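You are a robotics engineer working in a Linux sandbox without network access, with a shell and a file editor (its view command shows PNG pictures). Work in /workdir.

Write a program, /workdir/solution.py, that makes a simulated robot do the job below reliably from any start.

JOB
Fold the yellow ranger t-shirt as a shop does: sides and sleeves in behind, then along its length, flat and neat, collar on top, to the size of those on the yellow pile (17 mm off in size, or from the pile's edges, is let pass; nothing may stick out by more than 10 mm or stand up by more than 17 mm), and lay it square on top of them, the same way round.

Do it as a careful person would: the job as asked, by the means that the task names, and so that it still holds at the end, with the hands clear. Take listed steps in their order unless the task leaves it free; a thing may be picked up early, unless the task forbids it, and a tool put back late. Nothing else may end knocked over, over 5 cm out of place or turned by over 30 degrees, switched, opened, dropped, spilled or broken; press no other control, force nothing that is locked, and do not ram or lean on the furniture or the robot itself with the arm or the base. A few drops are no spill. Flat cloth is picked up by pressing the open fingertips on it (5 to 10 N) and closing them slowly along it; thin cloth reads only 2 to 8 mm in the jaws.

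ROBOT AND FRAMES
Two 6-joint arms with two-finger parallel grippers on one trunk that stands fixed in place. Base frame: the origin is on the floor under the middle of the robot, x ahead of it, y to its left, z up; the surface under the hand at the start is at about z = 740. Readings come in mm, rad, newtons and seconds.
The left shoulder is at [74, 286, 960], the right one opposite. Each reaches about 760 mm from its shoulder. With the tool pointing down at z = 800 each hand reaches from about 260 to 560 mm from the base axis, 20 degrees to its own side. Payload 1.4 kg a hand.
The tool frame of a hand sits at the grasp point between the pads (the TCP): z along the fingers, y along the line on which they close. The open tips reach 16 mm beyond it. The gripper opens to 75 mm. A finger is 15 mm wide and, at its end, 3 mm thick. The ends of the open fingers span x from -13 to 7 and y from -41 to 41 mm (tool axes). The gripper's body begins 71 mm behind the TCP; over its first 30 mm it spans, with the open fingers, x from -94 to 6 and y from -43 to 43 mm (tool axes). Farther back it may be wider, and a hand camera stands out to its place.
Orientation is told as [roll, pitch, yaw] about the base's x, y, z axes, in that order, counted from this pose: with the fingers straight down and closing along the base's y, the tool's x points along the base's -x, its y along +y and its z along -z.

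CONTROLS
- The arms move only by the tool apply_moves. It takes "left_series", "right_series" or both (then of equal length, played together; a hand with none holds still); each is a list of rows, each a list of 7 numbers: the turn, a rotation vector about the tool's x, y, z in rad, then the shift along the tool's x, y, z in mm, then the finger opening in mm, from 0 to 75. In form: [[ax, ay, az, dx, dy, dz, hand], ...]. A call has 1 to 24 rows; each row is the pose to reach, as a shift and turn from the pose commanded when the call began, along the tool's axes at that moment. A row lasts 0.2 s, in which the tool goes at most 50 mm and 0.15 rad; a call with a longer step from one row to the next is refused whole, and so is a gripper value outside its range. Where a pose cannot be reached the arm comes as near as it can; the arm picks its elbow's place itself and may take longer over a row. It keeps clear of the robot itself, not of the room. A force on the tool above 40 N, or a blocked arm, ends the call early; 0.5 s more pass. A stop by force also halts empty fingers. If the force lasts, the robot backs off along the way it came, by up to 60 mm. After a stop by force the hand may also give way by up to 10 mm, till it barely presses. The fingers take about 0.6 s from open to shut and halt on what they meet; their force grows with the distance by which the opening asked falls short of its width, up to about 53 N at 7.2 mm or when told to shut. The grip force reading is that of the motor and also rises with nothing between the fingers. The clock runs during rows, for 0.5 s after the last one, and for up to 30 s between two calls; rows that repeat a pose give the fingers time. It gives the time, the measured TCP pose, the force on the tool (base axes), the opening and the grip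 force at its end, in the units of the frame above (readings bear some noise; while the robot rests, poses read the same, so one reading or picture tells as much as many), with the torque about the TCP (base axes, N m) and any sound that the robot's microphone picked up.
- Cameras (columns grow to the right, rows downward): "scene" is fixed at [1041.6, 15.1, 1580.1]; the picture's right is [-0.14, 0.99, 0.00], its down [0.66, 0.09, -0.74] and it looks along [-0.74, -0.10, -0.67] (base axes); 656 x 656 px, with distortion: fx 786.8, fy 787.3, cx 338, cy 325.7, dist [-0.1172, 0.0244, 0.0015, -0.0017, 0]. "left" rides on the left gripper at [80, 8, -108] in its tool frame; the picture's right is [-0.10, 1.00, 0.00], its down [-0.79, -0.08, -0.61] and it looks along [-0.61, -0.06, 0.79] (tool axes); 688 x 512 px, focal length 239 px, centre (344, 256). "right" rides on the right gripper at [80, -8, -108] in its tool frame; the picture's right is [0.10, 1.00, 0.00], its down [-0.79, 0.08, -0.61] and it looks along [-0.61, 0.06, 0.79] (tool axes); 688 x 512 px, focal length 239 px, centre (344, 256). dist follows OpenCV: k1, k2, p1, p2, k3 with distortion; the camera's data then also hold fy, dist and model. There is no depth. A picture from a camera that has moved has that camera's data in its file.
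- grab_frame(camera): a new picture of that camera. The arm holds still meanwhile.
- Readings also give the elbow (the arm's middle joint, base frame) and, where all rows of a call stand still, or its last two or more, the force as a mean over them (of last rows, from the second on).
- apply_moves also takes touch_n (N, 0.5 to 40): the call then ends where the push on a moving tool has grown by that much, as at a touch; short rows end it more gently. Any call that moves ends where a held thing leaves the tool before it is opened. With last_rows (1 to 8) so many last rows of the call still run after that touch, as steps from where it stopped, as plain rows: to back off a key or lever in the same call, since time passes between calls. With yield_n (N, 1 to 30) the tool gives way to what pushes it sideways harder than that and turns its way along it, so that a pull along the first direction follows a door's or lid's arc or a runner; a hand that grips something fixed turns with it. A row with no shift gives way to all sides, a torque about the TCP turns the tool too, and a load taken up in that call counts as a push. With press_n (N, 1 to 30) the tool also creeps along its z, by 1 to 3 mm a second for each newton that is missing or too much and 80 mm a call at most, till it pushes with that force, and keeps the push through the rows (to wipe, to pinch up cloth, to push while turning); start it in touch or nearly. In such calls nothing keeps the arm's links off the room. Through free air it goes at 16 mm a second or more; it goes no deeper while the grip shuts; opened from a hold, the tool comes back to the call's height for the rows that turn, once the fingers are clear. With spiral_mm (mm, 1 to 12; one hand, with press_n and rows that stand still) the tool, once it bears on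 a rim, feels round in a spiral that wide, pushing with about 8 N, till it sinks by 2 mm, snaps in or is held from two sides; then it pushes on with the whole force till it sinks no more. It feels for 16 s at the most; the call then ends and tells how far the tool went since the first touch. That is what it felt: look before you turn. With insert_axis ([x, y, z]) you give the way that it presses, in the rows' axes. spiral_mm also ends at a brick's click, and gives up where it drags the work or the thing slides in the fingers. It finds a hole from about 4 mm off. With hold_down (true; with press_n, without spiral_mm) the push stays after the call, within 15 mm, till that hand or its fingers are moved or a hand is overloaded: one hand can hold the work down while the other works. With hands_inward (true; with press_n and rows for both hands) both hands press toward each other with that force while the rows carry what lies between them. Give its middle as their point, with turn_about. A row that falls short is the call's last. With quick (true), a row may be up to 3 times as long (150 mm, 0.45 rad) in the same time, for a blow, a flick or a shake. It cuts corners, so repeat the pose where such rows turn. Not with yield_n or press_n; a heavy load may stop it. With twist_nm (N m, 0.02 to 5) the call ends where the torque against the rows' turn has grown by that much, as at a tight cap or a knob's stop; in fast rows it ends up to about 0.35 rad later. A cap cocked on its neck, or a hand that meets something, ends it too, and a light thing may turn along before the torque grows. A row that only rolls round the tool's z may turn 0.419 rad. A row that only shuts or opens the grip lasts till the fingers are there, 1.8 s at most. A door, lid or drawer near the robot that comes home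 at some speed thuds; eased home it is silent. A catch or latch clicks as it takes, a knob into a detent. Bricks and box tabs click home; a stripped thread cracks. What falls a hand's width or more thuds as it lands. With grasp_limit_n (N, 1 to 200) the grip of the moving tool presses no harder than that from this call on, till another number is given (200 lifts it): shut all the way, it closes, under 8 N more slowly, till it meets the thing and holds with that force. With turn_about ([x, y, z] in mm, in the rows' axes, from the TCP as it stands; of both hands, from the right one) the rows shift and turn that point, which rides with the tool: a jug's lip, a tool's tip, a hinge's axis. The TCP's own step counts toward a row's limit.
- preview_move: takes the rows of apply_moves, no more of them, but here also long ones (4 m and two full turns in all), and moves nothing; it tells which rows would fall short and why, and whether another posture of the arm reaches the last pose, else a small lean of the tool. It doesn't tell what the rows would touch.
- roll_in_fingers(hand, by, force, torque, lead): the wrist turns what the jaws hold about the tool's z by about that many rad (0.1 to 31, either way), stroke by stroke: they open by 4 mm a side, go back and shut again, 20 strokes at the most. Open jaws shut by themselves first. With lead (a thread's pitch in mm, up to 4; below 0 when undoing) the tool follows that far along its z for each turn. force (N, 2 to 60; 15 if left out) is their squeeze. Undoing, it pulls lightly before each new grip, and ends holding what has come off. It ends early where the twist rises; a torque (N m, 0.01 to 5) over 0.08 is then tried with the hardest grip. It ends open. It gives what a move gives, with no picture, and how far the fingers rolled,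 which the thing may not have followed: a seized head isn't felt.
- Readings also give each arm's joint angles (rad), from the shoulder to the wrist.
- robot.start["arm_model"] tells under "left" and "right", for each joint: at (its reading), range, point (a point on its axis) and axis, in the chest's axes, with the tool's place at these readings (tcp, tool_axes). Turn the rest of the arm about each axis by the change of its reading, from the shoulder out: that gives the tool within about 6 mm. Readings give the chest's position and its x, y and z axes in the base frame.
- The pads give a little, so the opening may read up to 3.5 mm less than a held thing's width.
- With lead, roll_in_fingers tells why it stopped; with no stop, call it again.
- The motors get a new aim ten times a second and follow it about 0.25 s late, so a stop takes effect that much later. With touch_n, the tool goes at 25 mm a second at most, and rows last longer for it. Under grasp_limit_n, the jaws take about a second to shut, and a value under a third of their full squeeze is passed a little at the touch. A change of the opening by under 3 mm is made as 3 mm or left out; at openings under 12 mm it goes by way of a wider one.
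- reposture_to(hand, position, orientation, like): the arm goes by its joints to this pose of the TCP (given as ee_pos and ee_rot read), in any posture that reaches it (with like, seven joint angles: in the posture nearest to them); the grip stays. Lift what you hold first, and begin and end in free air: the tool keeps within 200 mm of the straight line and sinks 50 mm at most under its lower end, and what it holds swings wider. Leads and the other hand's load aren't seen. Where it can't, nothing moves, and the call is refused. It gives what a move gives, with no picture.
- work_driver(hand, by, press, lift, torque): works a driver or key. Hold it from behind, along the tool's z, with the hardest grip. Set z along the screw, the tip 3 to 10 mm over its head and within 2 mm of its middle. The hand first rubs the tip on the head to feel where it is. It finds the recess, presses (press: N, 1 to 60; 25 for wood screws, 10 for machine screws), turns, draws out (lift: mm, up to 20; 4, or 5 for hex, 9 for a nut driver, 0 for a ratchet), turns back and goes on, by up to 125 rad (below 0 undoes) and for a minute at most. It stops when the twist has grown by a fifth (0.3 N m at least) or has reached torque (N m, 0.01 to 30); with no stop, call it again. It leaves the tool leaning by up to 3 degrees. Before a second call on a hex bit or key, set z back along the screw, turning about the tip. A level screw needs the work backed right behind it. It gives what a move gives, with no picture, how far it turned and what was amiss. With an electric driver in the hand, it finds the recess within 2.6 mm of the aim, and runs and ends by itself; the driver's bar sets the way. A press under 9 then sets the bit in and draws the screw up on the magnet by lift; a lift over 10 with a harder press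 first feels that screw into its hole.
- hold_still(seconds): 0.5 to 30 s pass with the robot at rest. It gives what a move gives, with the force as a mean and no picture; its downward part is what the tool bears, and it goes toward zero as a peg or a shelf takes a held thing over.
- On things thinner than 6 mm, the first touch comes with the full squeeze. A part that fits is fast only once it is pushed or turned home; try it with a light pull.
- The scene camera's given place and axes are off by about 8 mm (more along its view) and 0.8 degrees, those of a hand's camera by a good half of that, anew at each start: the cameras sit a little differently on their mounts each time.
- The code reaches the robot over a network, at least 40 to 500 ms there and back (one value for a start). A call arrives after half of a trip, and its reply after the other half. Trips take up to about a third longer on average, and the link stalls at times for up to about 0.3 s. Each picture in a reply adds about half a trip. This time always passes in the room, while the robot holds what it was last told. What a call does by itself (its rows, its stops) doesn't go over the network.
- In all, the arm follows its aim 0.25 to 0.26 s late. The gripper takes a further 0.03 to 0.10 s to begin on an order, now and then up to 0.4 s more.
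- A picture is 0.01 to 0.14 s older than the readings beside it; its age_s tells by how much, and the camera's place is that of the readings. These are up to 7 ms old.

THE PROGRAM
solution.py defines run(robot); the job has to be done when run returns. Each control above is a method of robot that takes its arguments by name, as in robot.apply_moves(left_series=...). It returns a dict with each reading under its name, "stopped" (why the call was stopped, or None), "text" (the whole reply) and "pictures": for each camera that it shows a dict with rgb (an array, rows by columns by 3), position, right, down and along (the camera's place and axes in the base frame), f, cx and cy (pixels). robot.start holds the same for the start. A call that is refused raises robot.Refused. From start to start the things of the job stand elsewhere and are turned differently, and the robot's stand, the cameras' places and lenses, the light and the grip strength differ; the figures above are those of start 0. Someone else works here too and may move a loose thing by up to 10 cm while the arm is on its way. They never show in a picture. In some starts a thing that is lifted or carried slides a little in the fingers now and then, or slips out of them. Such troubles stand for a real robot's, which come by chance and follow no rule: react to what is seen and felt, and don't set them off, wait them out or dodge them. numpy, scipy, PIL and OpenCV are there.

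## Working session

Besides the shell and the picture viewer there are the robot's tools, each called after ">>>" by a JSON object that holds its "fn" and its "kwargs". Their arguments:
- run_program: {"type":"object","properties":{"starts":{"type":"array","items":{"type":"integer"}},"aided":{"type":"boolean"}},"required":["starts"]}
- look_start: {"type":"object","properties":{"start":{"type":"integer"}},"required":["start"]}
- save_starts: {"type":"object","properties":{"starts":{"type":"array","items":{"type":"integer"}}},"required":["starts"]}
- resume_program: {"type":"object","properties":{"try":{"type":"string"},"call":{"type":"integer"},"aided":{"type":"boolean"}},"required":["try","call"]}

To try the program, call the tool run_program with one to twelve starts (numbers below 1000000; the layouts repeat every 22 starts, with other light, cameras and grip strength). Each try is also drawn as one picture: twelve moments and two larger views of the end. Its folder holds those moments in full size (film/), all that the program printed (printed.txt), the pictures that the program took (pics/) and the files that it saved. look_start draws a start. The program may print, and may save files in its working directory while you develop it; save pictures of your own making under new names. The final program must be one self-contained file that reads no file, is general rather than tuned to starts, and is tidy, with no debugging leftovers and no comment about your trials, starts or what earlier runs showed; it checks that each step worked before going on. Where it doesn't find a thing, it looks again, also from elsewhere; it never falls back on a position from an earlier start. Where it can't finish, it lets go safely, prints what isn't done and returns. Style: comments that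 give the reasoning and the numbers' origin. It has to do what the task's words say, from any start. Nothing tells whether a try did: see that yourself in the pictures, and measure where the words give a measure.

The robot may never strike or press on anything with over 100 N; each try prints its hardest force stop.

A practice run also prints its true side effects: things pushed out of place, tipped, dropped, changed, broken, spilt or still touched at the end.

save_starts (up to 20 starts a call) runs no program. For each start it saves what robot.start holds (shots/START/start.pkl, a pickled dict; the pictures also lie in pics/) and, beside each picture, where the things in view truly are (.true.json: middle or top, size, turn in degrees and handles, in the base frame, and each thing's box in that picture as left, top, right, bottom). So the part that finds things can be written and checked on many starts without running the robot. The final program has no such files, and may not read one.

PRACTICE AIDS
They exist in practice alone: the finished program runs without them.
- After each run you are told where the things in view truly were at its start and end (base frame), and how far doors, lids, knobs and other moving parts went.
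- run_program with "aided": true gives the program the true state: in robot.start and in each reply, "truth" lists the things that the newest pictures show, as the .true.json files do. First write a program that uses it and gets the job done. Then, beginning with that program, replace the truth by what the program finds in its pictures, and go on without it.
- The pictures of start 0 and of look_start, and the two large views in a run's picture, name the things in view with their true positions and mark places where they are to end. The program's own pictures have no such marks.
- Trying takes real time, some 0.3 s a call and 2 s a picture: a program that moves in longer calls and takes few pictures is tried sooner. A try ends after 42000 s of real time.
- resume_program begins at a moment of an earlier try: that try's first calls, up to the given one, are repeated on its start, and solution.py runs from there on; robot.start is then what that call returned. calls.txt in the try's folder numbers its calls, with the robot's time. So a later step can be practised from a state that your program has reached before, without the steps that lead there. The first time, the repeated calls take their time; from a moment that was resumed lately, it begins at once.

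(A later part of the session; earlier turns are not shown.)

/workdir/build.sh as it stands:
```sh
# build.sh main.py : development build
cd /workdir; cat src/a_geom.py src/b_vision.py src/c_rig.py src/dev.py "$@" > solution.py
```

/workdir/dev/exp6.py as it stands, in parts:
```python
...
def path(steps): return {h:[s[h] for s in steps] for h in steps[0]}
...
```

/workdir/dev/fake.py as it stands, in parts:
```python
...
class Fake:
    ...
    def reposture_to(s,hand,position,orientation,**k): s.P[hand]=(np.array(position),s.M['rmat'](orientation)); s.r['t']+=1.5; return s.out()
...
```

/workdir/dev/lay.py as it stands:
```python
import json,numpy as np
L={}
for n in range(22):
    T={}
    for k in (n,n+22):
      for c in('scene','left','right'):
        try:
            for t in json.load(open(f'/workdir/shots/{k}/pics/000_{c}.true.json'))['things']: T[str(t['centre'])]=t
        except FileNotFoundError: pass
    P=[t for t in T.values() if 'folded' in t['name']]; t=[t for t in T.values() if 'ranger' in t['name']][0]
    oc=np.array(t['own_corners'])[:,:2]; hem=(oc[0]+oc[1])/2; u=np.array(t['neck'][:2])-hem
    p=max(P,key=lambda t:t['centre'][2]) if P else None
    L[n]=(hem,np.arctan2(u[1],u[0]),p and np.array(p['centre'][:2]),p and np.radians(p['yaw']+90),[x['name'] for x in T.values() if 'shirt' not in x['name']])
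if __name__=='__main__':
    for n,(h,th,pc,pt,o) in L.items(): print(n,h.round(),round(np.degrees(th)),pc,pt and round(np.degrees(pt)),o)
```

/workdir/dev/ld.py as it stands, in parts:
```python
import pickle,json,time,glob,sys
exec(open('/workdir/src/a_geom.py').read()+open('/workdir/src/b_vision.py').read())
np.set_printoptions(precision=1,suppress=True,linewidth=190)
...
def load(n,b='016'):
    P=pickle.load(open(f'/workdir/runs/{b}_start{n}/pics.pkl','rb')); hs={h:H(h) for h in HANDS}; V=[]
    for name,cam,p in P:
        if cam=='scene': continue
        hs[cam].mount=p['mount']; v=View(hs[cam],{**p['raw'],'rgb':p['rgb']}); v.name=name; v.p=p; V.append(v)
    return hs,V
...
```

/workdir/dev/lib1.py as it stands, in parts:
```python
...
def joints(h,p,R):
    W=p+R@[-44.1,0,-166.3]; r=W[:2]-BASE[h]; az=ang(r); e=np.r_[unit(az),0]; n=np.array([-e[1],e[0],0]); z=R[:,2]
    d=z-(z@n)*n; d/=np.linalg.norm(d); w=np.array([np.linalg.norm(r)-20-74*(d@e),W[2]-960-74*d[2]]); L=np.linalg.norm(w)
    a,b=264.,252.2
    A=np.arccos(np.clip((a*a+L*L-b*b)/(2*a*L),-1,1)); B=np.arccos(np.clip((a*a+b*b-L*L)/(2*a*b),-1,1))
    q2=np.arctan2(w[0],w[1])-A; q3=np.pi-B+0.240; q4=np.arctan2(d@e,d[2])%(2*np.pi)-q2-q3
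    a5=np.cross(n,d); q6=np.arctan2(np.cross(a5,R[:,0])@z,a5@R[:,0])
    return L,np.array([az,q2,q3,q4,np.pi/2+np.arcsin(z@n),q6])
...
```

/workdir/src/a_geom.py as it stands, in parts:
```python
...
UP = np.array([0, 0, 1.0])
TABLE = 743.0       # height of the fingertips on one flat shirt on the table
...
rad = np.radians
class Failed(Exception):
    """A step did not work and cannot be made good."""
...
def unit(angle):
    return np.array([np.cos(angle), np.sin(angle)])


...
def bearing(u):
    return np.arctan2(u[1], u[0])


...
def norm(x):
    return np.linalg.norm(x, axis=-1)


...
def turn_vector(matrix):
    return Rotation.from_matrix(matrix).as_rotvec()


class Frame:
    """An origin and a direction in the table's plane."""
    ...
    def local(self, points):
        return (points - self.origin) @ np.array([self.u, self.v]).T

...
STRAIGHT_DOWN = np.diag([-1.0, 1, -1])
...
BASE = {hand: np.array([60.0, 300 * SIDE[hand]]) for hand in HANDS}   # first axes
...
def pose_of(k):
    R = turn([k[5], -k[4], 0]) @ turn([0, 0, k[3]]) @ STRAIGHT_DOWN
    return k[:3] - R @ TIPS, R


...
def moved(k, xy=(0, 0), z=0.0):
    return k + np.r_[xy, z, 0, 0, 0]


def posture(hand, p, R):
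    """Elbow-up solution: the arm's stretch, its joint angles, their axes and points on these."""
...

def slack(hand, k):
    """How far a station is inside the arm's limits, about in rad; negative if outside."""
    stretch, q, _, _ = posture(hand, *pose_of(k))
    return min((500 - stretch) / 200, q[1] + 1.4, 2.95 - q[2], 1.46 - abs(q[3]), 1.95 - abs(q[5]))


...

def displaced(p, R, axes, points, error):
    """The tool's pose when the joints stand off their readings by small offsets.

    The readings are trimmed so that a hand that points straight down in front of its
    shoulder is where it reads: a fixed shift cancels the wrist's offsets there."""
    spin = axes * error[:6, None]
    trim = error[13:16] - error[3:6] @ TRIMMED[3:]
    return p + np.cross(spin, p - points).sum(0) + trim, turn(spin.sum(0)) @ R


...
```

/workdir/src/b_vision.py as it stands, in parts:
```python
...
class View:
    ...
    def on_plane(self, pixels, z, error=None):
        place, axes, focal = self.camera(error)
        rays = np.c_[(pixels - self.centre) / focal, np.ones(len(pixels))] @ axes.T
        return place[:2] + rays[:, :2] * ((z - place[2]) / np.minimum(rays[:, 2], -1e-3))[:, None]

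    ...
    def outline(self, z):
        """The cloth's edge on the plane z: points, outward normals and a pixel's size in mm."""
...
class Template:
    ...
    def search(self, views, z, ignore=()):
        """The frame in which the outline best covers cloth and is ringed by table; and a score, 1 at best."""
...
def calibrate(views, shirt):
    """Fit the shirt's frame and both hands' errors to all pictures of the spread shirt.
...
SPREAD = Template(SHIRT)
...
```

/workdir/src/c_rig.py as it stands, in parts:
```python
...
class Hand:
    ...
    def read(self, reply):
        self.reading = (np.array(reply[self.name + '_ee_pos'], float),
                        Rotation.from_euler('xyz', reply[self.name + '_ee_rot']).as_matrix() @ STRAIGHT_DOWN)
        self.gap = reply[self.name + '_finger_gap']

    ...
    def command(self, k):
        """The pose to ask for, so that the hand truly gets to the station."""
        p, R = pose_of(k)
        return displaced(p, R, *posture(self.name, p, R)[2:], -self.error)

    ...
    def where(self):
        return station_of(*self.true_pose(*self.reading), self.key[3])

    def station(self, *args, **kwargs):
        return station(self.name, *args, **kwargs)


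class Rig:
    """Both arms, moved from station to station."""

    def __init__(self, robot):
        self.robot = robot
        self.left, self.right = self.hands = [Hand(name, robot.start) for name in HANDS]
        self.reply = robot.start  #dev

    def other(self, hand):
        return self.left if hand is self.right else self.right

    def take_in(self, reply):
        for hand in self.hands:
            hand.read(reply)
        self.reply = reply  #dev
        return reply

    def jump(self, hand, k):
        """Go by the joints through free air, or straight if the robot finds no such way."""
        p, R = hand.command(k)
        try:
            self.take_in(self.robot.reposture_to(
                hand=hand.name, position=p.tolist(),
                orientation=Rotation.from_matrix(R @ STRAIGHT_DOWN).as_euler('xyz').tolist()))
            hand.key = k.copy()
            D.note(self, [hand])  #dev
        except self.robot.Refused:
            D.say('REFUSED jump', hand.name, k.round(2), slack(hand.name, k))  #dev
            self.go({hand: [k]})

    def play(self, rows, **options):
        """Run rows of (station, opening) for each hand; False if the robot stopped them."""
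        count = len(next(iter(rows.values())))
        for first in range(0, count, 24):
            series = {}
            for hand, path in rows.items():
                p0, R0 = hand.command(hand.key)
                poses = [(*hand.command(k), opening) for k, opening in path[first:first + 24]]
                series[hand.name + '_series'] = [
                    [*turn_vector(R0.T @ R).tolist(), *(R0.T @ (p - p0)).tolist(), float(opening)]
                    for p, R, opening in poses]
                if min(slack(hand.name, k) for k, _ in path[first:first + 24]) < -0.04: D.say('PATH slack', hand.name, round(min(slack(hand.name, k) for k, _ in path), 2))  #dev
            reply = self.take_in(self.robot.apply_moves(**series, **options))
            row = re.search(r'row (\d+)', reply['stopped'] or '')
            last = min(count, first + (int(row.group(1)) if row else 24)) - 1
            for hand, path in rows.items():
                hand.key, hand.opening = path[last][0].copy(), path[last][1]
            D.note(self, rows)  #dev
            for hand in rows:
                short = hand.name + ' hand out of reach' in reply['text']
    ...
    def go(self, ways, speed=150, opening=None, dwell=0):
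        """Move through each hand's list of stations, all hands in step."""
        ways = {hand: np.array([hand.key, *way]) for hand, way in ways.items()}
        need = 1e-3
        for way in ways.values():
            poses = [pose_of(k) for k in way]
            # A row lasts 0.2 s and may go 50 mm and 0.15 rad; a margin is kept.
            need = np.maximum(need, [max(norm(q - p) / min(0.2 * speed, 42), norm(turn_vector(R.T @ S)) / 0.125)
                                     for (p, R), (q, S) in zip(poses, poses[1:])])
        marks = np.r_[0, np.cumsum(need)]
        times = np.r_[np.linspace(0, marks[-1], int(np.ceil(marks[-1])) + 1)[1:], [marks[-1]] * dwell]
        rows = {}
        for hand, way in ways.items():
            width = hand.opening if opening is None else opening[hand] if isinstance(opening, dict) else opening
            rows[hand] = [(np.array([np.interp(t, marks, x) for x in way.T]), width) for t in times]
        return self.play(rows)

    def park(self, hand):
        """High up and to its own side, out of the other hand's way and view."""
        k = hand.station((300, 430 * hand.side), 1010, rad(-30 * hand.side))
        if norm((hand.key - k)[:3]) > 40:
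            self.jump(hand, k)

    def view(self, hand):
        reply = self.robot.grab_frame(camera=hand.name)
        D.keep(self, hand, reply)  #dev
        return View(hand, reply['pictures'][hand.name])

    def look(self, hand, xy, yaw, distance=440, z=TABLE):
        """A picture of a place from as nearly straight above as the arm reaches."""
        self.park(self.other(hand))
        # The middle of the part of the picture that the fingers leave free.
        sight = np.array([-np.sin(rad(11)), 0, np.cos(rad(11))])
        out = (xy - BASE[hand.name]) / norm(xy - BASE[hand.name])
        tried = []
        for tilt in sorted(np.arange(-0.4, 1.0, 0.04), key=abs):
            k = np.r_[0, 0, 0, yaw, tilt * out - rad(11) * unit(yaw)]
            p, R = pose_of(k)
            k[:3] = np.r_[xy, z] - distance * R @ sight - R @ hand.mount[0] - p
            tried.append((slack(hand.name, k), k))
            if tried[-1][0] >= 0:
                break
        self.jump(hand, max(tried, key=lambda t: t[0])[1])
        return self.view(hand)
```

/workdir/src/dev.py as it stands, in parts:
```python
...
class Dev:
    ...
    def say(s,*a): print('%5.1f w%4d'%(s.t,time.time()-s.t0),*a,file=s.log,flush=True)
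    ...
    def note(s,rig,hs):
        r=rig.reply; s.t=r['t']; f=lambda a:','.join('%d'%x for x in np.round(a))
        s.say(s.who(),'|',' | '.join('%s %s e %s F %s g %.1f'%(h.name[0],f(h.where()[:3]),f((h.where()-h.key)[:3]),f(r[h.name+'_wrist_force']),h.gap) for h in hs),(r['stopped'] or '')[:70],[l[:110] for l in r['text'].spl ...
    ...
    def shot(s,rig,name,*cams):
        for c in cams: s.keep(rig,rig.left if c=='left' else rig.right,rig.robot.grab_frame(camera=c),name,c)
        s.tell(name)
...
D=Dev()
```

```bash
cd /workdir && python3 - <<'E'
g=open('src/a_geom.py').read()
a=g.index('def slack('); b=g.index('def displaced(')
g=g[:a]+g[b:]
open('src/a_geom.py','w').write(g)
c=open('src/c_rig.py').read()
a=c.index('    def station(self, *args'); b=c.index('class Rig:')
c=c[:a]+'''    def joints(self, k):
        """The joint readings at a station, as the robot counts them."""
        q = posture(self.name, *self.command(k))[1]
        return [-self.side * q[0], q[1], 0.0, q[2], q[3], np.pi / 2 + self.side * q[4], -self.side * q[5]]

    def slack(self, k):
        """How far a station is inside the arm's limits, about in rad; negative if outside."""
        stretch, q, _, _ = posture(self.name, *self.command(k))
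        return min((502 - stretch) / 200, q[1] + 1.4, 2.95 - q[2], 1.48 - abs(q[3]), 1.98 - abs(q[5]))

    def first_in_reach(self, stations):
        tried = []
        for k in stations:
            tried.append((self.slack(k), k))
            if tried[-1][0] >= 0:
                break
        return max(tried, key=lambda t: t[0])[1]

    def outward(self, xy):
        return unit(bearing(xy - BASE[self.name]))

    def station(self, xy, z, yaw, lean=(0, 0), level=False):
        """The station with the least extra outward lean that brings it into reach.

        With level, the hand leans only about its closing line, so that both tips
        stay at one height, as a pinch needs."""
        out = self.outward(np.array(xy))
        if level:
            out = unit(yaw) * np.sign(unit(yaw) @ out)
        return self.first_in_reach(np.r_[xy, z, yaw, lean + extra * out]
                                   for extra in np.arange(0, 0.8 if level else 1.1, 0.04))


'''+c[b:]
a=c.index('    def jump('); b=c.index('    def play(')
c=c[:a]+'''    def jump(self, hand, k):
        """Go by the joints through free air, or straight if the robot finds no such way."""
        if hand.slack(k) < -0.1:
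            D.say('UNREACHABLE', hand.name, k.round(2), hand.slack(k))  #dev
            raise Failed('the %s hand cannot reach its place' % hand.name)
        p, R = hand.command(k)
        try:
            # The hand's errors hold only for the posture that they were measured in.
            self.take_in(self.robot.reposture_to(
                hand=hand.name, position=p.tolist(), like=[float(q) for q in hand.joints(k)],
                orientation=Rotation.from_matrix(R @ STRAIGHT_DOWN).as_euler('xyz').tolist()))
            hand.key = k.copy()
            D.note(self, [hand])  #dev
            if norm(np.array(self.reply[hand.name + '_joint angles']) - hand.joints(k)) > 0.3: D.say('POSTURE', self.reply[hand.name + '_joint angles'], np.round(hand.joints(k), 2))  #dev
        except self.robot.Refused as e:
            D.say('REFUSED jump', hand.name, k.round(2), hand.slack(k), e)  #dev
            self.go({hand: [k]})

'''+c[b:]
c=c.replace("min(slack(hand.name, k) for k, _ in path[first:first + 24]) < -0.04: D.say('PATH slack', hand.name, round(min(slack(hand.name, k) for k, _ in path), 2))","min(hand.slack(k) for k, _ in path[first:first + 24:2]) < -0.04: D.say('PATH slack', hand.name, round(min(hand.slack(k) for k, _ in path), 2))")
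c=c.replace("min(0.2 * speed, 42), norm(turn_vector(R.T @ S)) / 0.125)","min(0.2 * speed, 40), norm(turn_vector(R.T @ S)) / 0.12)")
a=c.index('    def look(')
c=c[:a]+'''    def look(self, hand, xy, yaw, distance=440, z=TABLE, alone=True):
        """A picture of a place from as nearly straight above as the arm reaches."""
        if alone:
            self.park(self.other(hand))
        # The middle of the part of the picture that the fingers leave free.
        sight = np.array([-np.sin(rad(11)), 0, np.cos(rad(11))])

        def aimed(tilt):
            k = np.r_[0, 0, 0, yaw, tilt * hand.outward(xy) - rad(11) * unit(yaw)]
            p, R = pose_of(k)
            k[:3] = np.r_[xy, z] - distance * R @ sight - R @ hand.mount[0] - p
            return k

        self.jump(hand, hand.first_in_reach(map(aimed, sorted(np.arange(-0.4, 1.0, 0.04), key=abs))))
        if hand.opening < 75:
            self.play({hand: [(hand.key, 75.0)] * 2})
        return self.view(hand)

    def settle(self, hand, k):
        """Go to a station and take out most of what the joints' friction leaves over."""
        self.go({hand: [k]})
        miss = np.clip((k - hand.where())[:3], -10, 10)
        return moved(k, 0.8 * miss[:2], 0.5 * miss[2])

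    def pinch(self, hand, k, opening, anchor=np.zeros(2), press=7):
        """Press the open tips on the cloth at k, from above it, and gather the cloth between them.

        The finger on the side of anchor stays where it is while the other comes to it."""
        self.go({hand: [moved(k, z=30)]}, opening=opening)
        low = moved(self.settle(hand, moved(k, z=12)), z=-9)
        D.shot(self, 'hover', hand.name)  #dev
        self.go({hand: [low]})
        push = dict(press_n=press, insert_axis=(hand.command(low)[1].T @ -UP).tolist())
        self.play({hand: [(low, opening)] * 3}, **push)
        # Steps of 7 mm close slowly; under 12 mm the gripper can only be shut outright.
        # The tiny shuffle keeps the tool moving, so that the push is kept up.
        widths = [*np.linspace(opening, 13, round((opening - 13) / 7) + 1)[1:], 0, 0]
        rows = [(moved(low, anchor * (opening - width) / 2 + 0.7 * (i % 2 == 0) * unit(k[3])), width)
                for i, width in enumerate(widths)]
        pressed = self.play({hand: rows}, **push)
        if not pressed or hand.gap > 12:
            self.play({hand: [(hand.key, 0)] * 2})
        # The push has sunk the commanded pose by some 30 mm, the arm being soft.
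        self.go({hand: [moved(hand.key, z=36 if pressed else 8)]})
        if pressed:
            hand.key[2] = hand.where()[2] + 4
        D.say('PINCH', hand.name, 'op', opening, 'gap', hand.gap)  #dev
        return hand.gap

    def touch_down(self, stations, load, opening, depth=22):
        """Sink past the expected touch, then ease back to load mm beyond it; gives that height."""
        self.go({hand: [moved(k, z=10)] for hand, k in stations.items()}, opening=opening)
        self.go({hand: [moved(k, z=-depth)] for hand, k in stations.items()}, speed=45)
        heights = {hand: hand.where()[2] - load for hand in stations}
        self.go({hand: [moved(k, z=heights[hand] - k[2])] for hand, k in stations.items()})
        return heights

    def release(self, hands, away, sweep, opening=28):
        """Let pinched cloth go so that its standing ridge falls over toward away.

        The finger on that side opens while the other stays; then that one strokes the ridge over."""
        rows = {}
        for hand in hands:
            k = hand.key
            side = pose_of(k)[1][:, 1]
            side = side * np.sign(side[:2] @ away)
            side[2] = max(side[2], 0)
            half, full = (moved(k, side[:2] * width / 2, side[2] * width / 2) for width in (opening / 2, opening))
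            steps = [moved(full, away * sweep * share, rise) for share, rise in ((0, 0), (0, 0), (.5, 5), (1, 10))]
            rows[hand] = [(half, opening / 2)] + [(s, opening) for s in steps]
        self.play(rows)
        self.go({hand: [hand.station(hand.key[:2], hand.key[2] + rise, hand.key[3], hand.key[4:]) for rise in (35, 80)]
                 for hand in hands}, speed=200)


'''
open('src/c_rig.py','w').write(c)
E
cat > /tmp/m.py <<'E'
import sys; sys.path.insert(0,'/workdir/dev')
from ld import *
A=[];F=[]
for n in (44,45,47,48,50,51,55,56,58,59,64):
    hs,V=load(n); f,sc=SPREAD.search(V[:2],TABLE); f=calibrate(V[:2],f); f=calibrate(V[:2]+V[2:6]+V[9:13],f); hem,th,pc,pth,_=L[n%22]; T=Frame(pc,pth)
    for v in [v for v in V[16:] if v.name=='main'][:2]:
        q=T.local(v.outline(790)[0]); q=q[(abs(q)<[135,115]).all(1)]; A.append(q)
        r,g,b=np.moveaxis(v.image,2,0); gr=v.cloth&(g>1.08*r); yy,xx=np.nonzero(gr); p=T.local(v.on_plane(np.c_[xx,yy],800)); p=p[(abs(p)<100).all(1)]; F.append(np.r_[p.mean(0),len(p)])
A=np.vstack(A); print(np.mean(F,0),np.std(F,0))
an=np.degrees(np.arctan2(A[:,1],A[:,0])); r=norm(A)
print([tuple((np.median(r[abs(an-a)<1.5])*unit(rad(a))).round().astype(int).tolist()) for a in (0,10,18,24,30,38,44,50,70,90,110,130,138,144,150,165,178)])
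print([tuple((np.median(r[abs(an+a)<1.5])*unit(rad(-a))).round().astype(int).tolist()) for a in (0,10,18,24,30,38,44,50,70,90,110,130,138,144,150,165,178)])
E
python3 /tmp/m.py
```

```text
[ -30.     0.7 2548.5] [  2.1   3.3 311.6]
[(98, 0), (101, 18), (105, 34), (109, 48), (101, 59), (98, 76), (88, 85), (74, 88), (32, 88), (0, 86), (-31, 84), (-69, 82), (-89, 80), (-103, 75), (-107, 62), (-111, 30), (-113, 4)]
[(98, 0), (99, -18), (103, -34), (108, -48), (104, -60), (96, -75), (92, -89), (80, -96), (35, -97), (0, -96), (-34, -94), (-78, -93), (-99, -89), (-107, -78), (-110, -64), (-112, -30), (-113, -4)]
```

```bash
cd /workdir; ls; ls src dev; cat build.sh; wc -l src/*.py; cat src/a_geom.py
```

```text
build.sh
dev
pics
runs
shots
solution.py
src
start0
dev:
all2_left.png
all2_right.png
all_left.png
all_right.png
all_scene.png
cal.pkl
crop.py
exp1.py
exp2.py
exp3.py
exp4.py
exp5.py
exp5a.py
exp6.py
fake.py
glob1.py
glob2.py
glob3.py
kin.py
lay.py
ld.py
lib0.py
lib1.py
m.png
m2.png
m3.png
mont.py
ortho.py
st.py
sum.sh
t1.py
t2.py
t3.py
t4.py
t5.py
t6.py
tab.py
tab2.py
tab3.py
vis.py

src:
a_geom.py
b_vision.py
c_rig.py
dev.py
look_test.py
prev_test.py
# build.sh main.py : development build
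cd /workdir; cat src/a_geom.py src/b_vision.py src/c_rig.py src/dev.py "$@" > solution.py
  156 src/a_geom.py
  217 src/b_vision.py
  236 src/c_rig.py
   33 src/dev.py
   16 src/look_test.py
   14 src/prev_test.py
  672 total
import re

import cv2
import numpy as np
from scipy import ndimage
from scipy.optimize import least_squares
from scipy.spatial import cKDTree
from scipy.spatial.transform import Rotation

# Lengths are mm and angles rad, in the base frame. A place on the shirt is
# (a, b): a from the hem toward the collar, b to the left of the middle line.

HANDS = ('left', 'right')
SIDE = {'left': 1, 'right': -1}
UP = np.array([0, 0, 1.0])
TABLE = 743.0       # height of the fingertips on one flat shirt on the table
PILE_TOP = 802.0    # three folded shirts of 21 mm on the table
FOLDED = np.array([229.0, 189.0])   # length and width of a shirt on the pile

# Half the outline of the spread shirt, from the middle of the hem round to the
# back of the neck, measured in the hand cameras' pictures.
HALF_SHIRT = np.array([(0, 0), (0, 166.4), (264, 167), (248, 204), (342, 264), (399, 166),
                       (438, 66), (450, 55), (441, 39), (436, 14), (435, 0)], float)
SHIRT = np.vstack([HALF_SHIRT[1:], (HALF_SHIRT[1:-1] * [1, -1])[::-1]])

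rad = np.radians


class Failed(Exception):
    """A step did not work and cannot be made good."""


# ------------------------------------------------------------------ geometry

def unit(angle):
    return np.array([np.cos(angle), np.sin(angle)])


def perp(u):
    return np.array([-u[1], u[0]])


def bearing(u):
    return np.arctan2(u[1], u[0])


def wrap(angle):
    return (angle + np.pi) % (2 * np.pi) - np.pi


def norm(x):
    return np.linalg.norm(x, axis=-1)


def turn(vector):
    """Rotation matrix of a rotation vector."""
    return cv2.Rodrigues(np.asarray(vector, float))[0]


def turn_vector(matrix):
    return Rotation.from_matrix(matrix).as_rotvec()


class Frame:
    """An origin and a direction in the table's plane."""

    def __init__(self, origin, angle):
        self.origin, self.angle = np.array(origin, float), float(angle)
        self.u = unit(angle)
        self.v = perp(self.u)

    def at(self, a, b):
        return self.origin + a * self.u + b * self.v

    def local(self, points):
        return (points - self.origin) @ np.array([self.u, self.v]).T

    def world(self, points):
        return self.origin + points @ np.array([self.u, self.v])

    def __repr__(self): return '(%.0f,%.0f %.1f)' % (*self.origin, np.degrees(self.angle))  #dev


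# ---------------------------------------------------------------- kinematics
# A "station" of a hand is [x, y, z, yaw, lean x, lean y]: the point between the
# fingertips, the hand's turn about the vertical, and the angle and direction in
# which the fingers point away from straight down. Stations interpolate linearly.
# The link lengths and joint ranges are those of robot.start["arm_model"].

STRAIGHT_DOWN = np.diag([-1.0, 1, -1])
TIPS = np.array([-1.0, 0, 16])          # between the fingertips, in tool axes
WRIST = np.array([-44.1, 0, -166.3])    # where the last two axes meet, in tool axes
BASE = {hand: np.array([60.0, 300 * SIDE[hand]]) for hand in HANDS}   # first axes
UPPER_ARM, FOREARM, WRIST_LINK, SHOULDER_OUT, SHOULDER_Z = 264.0, 252.2, 74.0, 20.0, 960.0


def pose_of(k):
    R = turn([k[5], -k[4], 0]) @ turn([0, 0, k[3]]) @ STRAIGHT_DOWN
    return k[:3] - R @ TIPS, R


def station_of(p, R, yaw_near=0.0):
    z = R[:, 2]
    across = max(norm(z[:2]), 1e-9)
    lean = z[:2] / across * np.arctan2(across, -z[2])
    yaw = bearing((turn([lean[1], -lean[0], 0]).T @ R @ STRAIGHT_DOWN)[:, 0])
    return np.r_[p + R @ TIPS, yaw_near + wrap(yaw - yaw_near), lean]


def moved(k, xy=(0, 0), z=0.0):
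    return k + np.r_[xy, z, 0, 0, 0]


def posture(hand, p, R):
    """Elbow-up solution: the arm's stretch, its joint angles, their axes and points on these."""
    wrist, z = p + R @ WRIST, R[:, 2]
    azimuth = bearing(wrist[:2] - BASE[hand])
    out, across = np.r_[unit(azimuth), 0], np.r_[perp(unit(azimuth)), 0]
    link = z - (z @ across) * across
    link /= norm(link)
    shoulder = np.r_[BASE[hand], SHOULDER_Z] + SHOULDER_OUT * out
    pitch_point = wrist - WRIST_LINK * link
    span = pitch_point - shoulder
    stretch = norm(span)
    at_shoulder = np.arccos(np.clip((UPPER_ARM**2 + stretch**2 - FOREARM**2) / (2 * UPPER_ARM * stretch), -1, 1))
    at_elbow = np.arccos(np.clip((UPPER_ARM**2 + FOREARM**2 - stretch**2) / (2 * UPPER_ARM * FOREARM), -1, 1))
    q2 = np.arctan2(span @ out, span[2]) - at_shoulder
    q3 = np.pi - at_elbow + 0.24        # the forearm is cranked by 0.24 rad
    q4 = np.arctan2(link @ out, link[2]) % (2 * np.pi) - q2 - q3
    swing = np.cross(across, link)
    q6 = np.arctan2(np.cross(swing, R[:, 0]) @ z, swing @ R[:, 0])
    elbow = shoulder + UPPER_ARM * (np.sin(q2) * out + np.cos(q2) * UP)
    return (stretch, np.array([azimuth, q2, q3, q4, np.arcsin(z @ across), q6]),
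            np.array([UP, across, across, across, swing, z]),
            np.array([shoulder - SHOULDER_OUT * out, shoulder, elbow, pitch_point, wrist, wrist]))


def displaced(p, R, axes, points, error):
    """The tool's pose when the joints stand off their readings by small offsets.

    The readings are trimmed so that a hand that points straight down in front of its
    shoulder is where it reads: a fixed shift cancels the wrist's offsets there."""
    spin = axes * error[:6, None]
    trim = error[13:16] - error[3:6] @ TRIMMED[3:]
    return p + np.cross(spin, p - points).sum(0) + trim, turn(spin.sum(0)) @ R


def tool_travel(p, R):
    """How the tool of the left arm moves with each joint, in mm a rad."""
    axes, points = posture('left', p, R)[2:]
    return np.cross(axes, p - points)


TRIMMED = tool_travel(np.array([400.0, 300, 780]), STRAIGHT_DOWN)
```

```bash
cd /workdir; cat src/b_vision.py
```

```text
# -------------------------------------------------------------------- vision

def colour_masks(rgb):
    """The smoothed picture, and where it shows cloth and bare table.

    Yellow cloth and its green print lack blue, which tells them from the grey
    table in any light; orange wood lacks green as well."""
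    image = cv2.GaussianBlur(rgb.astype(np.float32), (0, 0), 0.8) + 2
    r, g, b = np.moveaxis(image, 2, 0)
    cloth = (b < 0.62 * g) & (g > 0.66 * r) & (g > 30)
    cloth = cv2.morphologyEx(cloth.astype(np.uint8), cv2.MORPH_OPEN, np.ones((3, 3), np.uint8)) > 0
    bare = (b > 0.7 * g) & (g > 0.75 * np.median(g[cloth] if cloth.any() else g))
    return image, cloth, bare


def cloth_edges(image, cloth):
    """Sub-pixel points where cloth borders on bare table, and their outward normals."""
    contours, _ = cv2.findContours(cloth.astype(np.uint8), cv2.RETR_EXTERNAL, cv2.CHAIN_APPROX_NONE)
    steps = np.arange(-4, 4.1, 0.5)
    points, normals = [np.zeros((0, 2))], [np.zeros((0, 2))]
    for contour in contours:
        if cv2.contourArea(contour) < 300:
            continue
        line = ndimage.gaussian_filter1d(contour[:, 0].astype(float), 2, axis=0, mode='wrap')
        along = np.roll(line, -2, 0) - np.roll(line, 2, 0)
        out = along[:, ::-1] * [-1, 1] / (norm(along)[:, None] + 1e-9)
        probe = line[:, None] + steps[:, None] * out[:, None]
        g, b = (ndimage.map_coordinates(image[..., c], [probe[..., 1], probe[..., 0]], order=1, mode='nearest')
                for c in (1, 2))
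        yellow = g - b
        inner, outer = yellow[:, :3].mean(1), yellow[:, -3:].mean(1)
        # Outside must lie table, not the picture's border or a dark finger.
        good = (((probe > 1) & (probe < np.array(cloth.shape[::-1]) - 2)).all((1, 2))
                & (g[:, -1] > 0.62 * g[:, 0]) & (b[:, -1] > 0.66 * g[:, -1]) & (inner - outer > 12))
        share = np.clip((yellow - outer[:, None]) / (inner - outer + 1e-6)[:, None], 0, 1)
        points.append((line + (share.sum(1) * 0.5 - 3.8)[:, None] * out)[good])
        normals.append(out[good])
    return np.vstack(points), np.vstack(normals)


class View:
    """One picture of a hand camera, with what is needed to lay it onto a level plane."""

    def __init__(self, hand, picture):
        self.hand = hand
        self.focal, self.centre = picture['f'], np.array([picture['cx'], picture['cy']])
        place, axes = camera_pose(picture)
        R = axes @ hand.mount[1].T
        self.tool = (place - R @ hand.mount[0], R)
        self.joints = posture(hand.name, *self.tool)[2:]
        self.image, self.cloth, self.bare = colour_masks(picture['rgb'])
        self.edge, self.outward = cloth_edges(self.image, self.cloth)

    def camera(self, error=None):
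        """Place, axes and focal length of the camera, put right by the hand's errors."""
        e = self.hand.error if error is None else error
        p, R = displaced(*self.tool, *self.joints, e)
        return (p + R @ (self.hand.mount[0] + e[6:9]), R @ self.hand.mount[1] @ turn(e[9:12]),
                self.focal * (1 + e[12]))

    def on_plane(self, pixels, z, error=None):
        place, axes, focal = self.camera(error)
        rays = np.c_[(pixels - self.centre) / focal, np.ones(len(pixels))] @ axes.T
        return place[:2] + rays[:, :2] * ((z - place[2]) / np.minimum(rays[:, 2], -1e-3))[:, None]

    def pixels(self, xy, z):
        place, axes, focal = self.camera()
        q = (np.concatenate([xy, np.full_like(xy[..., :1], z)], -1) - place) @ axes
        return q[..., :2] / np.maximum(q[..., 2:], 1) * focal + self.centre

    def sample(self, layer, xy, z):
        at = self.pixels(xy, z).astype(np.float32)
        return cv2.remap(layer.astype(np.float32), at[..., 0], at[..., 1], cv2.INTER_LINEAR)

    def outline(self, z):
        """The cloth's edge on the plane z: points, outward normals and a pixel's size in mm."""
        points = self.on_plane(self.edge, z)
        along = self.on_plane(self.edge + self.outward[:, ::-1] * [-1, 1], z) - points
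        out = self.on_plane(self.edge + self.outward, z) - points
        normals = along[:, ::-1] * [-1, 1] / (norm(along)[:, None] + 1e-9)
        size = (normals * out).sum(1)
        return points, normals * np.sign(size)[:, None], np.abs(size)

    def fingertips(self):
        """Pixels of the two wide-open fingertips, or None."""
        light = self.image[..., :2].max(2)
        tips = []
        for x, y in np.round(self.tip_pixels(NO_ERROR)).astype(int):
            patch = light[y - 22:y + 40, x - 25:x + 26]
            dark, bright = np.percentile(patch, [8, 70])
            labels, count = ndimage.label(patch < dark + 0.35 * (bright - dark))
            if bright < 1.4 * dark or not labels[-1].any():
                return None
            rows, columns = np.nonzero(labels == np.bincount(labels[-1][labels[-1] > 0]).argmax())
            if rows.min() == 0:
                return None
            tips.append([x - 25 + columns[rows <= rows.min() + 2].mean(), y - 22 + rows.min()])
        return np.array(tips)

    def tip_pixels(self, error):
        q = (OPEN_TIPS - self.hand.mount[0] - error[6:9]) @ (self.hand.mount[1] @ turn(error[9:12]))
        return q[:, :2] / q[:, 2:] * self.focal * (1 + error[12]) + self.centre


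# The corners of the open fingertips that stand highest in the picture, in tool axes.
OPEN_TIPS = np.array([[3.0, -39.3, 16], [3.0, 39.3, 16]])

# Spread of a hand's errors: six joint offsets, the camera's shift and turn on its
# mount, its focal length, and a shift of the whole arm. They follow the stated
# tolerances: degrees in the wrist, millimetres and half a degree for the camera.
ERROR_SPREAD = np.r_[rad([0.8, 0.4, 0.5, 2.7, 1.5, 2.4]), 3, 3, 6, rad([0.3] * 3), 0.01, 2, 4, 2]
NO_ERROR = np.zeros(len(ERROR_SPREAD))


def camera_pose(picture):
    u, _, vt = np.linalg.svd(np.array([picture['right'], picture['down'], picture['along']]).T)
    return np.array(picture['position'], float), u @ vt


class Template:
    """An outline, clockwise seen from above, as dense points with outward normals."""

    def __init__(self, corners):
        points, normals = [], []
        for a, b in zip(corners, np.roll(corners, -1, 0)):
            count = max(1, int(norm(b - a)))
            points.append(a + ((np.arange(count) + 0.5) / count)[:, None] * (b - a))
            normals.append(np.tile(perp(b - a) / norm(b - a), (count, 1)))
        self.corners, self.points, self.normals = corners, np.vstack(points), np.vstack(normals)
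        # Normals count in the match, so that an edge is not taken for the one that faces it.
        self.tree = cKDTree(np.c_[self.points, 15 * self.normals])

    def match(self, frame, points, normals):
        """For edge points: the distance to the outline, and its nearest points and normals."""
        distance, index = self.tree.query(np.c_[frame.local(points), 15 * frame.local(normals + frame.origin)])
        return distance, self.points[index], self.normals[index]

    def fit(self, frame, points, normals, reach=(60, 40, 25, 15, 12, 12)):
        """Pull the frame onto the edge points; also gives the share of the outline that is seen there."""
        for limit in reach:
            distance, near, facing = self.match(frame, points, normals)
            use = distance < limit
            if use.sum() < 30:
                return frame, 0.0
            q, n = frame.local(points[use]), facing[use]
            gap = ((q - near[use]) * n).sum(1)
            weight = 1 / np.sqrt(1 + (4 * gap / limit)**2)
            lever = (q[:, 0] * n[:, 1] - q[:, 1] * n[:, 0]) / 200
            A = np.c_[n, lever] * weight[:, None]
            da, db, swing = np.linalg.solve(A.T @ A + 0.3 * np.eye(3), A.T @ (gap * weight))
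            frame = Frame(frame.at(da, db), frame.angle + swing / 200)
        return frame, float(np.mean(cKDTree(frame.local(points)).query(self.points)[0] < 8))

    def search(self, views, z, ignore=()):
        """The frame in which the outline best covers cloth and is ringed by table; and a score, 1 at best."""
        cell, corner, size = 8.0, np.array([-200.0, -1100]), 93
        grid = corner + cell * np.stack(np.mgrid[:170, :250], -1)
        evidence = np.zeros(grid.shape[:2], np.float32)
        for view in views:
            evidence += view.sample(view.cloth.astype(int) - view.bare, grid, z)
        evidence = np.clip(evidence, -1, 1)
        for polygon in ignore:
            cv2.fillPoly(evidence, [np.round((polygon - corner) / cell)[:, ::-1].astype(np.int32)], 0)
        middle, best = self.points.mean(0), (-1, None)
        for angle in rad(np.arange(-180, 180, 6)):
            inside = np.zeros((size, size), np.float32)
            polygon = Frame((size // 2, size // 2), angle).world((self.corners - middle) / cell)
            cv2.fillPoly(inside, [np.round(polygon[:, ::-1]).astype(np.int32)], 1)
            kernel = 2 * inside - cv2.dilate(inside, np.ones((9, 9), np.uint8))
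            score = cv2.filter2D(evidence, -1, kernel, borderType=cv2.BORDER_CONSTANT) / np.abs(kernel).sum()
            i = np.unravel_index(score.argmax(), score.shape)
            if score[i] > best[0]:
                best = (score[i], Frame(Frame(grid[i], angle).at(*-middle), angle))
        return best[1], float(best[0])


def calibrate(views, shirt):
    """Fit the shirt's frame and both hands' errors to all pictures of the spread shirt.

    The readings are off by degrees, which is centimetres on the table. The shirt is
    a flat target of known outline, and the fingertips show how each camera is mounted."""
    hands = list({view.hand.name: view.hand for view in views}.values())
    tips = [view.fingertips() for view in views]
    for limit in (70, 35, 18, 12):
        matches = []
        for view in views:
            points, normals, size = (x[::3] for x in view.outline(TABLE))
            distance, near, facing = SPREAD.match(shirt, points, normals)
            use = (distance < limit) & (size < 8)
            matches.append((view.edge[::3][use], near[use], facing[use], size[use]))

        def unpack(x):
            return Frame(x[:2], x[2] / 200), {h.name: e * ERROR_SPREAD for h, e in zip(hands, x[3:].reshape(len(hands), -1))}

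        def residuals(x):
            frame, errors = unpack(x)
            parts = []
            for view, tip, (pixels, near, facing, size) in zip(views, tips, matches):
                error = errors[view.hand.name]
                gap = ((frame.local(view.on_plane(pixels, TABLE, error)) - near) * facing).sum(1) / (size + 0.7)
                # Neighbouring edge points share their errors, hence the small weight.
                parts.append(0.4 * gap / (1 + (8 * gap / limit)**2)**0.25)
                if tip is not None:
                    parts.append(np.tanh((view.tip_pixels(error) - tip).ravel() / 15) * 7)
            return np.concatenate(parts + [x[3:]])

        x = np.r_[shirt.origin, shirt.angle * 200, np.concatenate([h.error / ERROR_SPREAD for h in hands])]
        shirt, errors = unpack(least_squares(residuals, x, max_nfev=6).x)
        for hand in hands:
            hand.recalibrate(errors[hand.name])
    return shirt


SPREAD = Template(SHIRT)
ON_PILE = Template(np.array([(-1, 1), (1, 1), (1, -1), (-1, -1)]) * FOLDED / 2)
```

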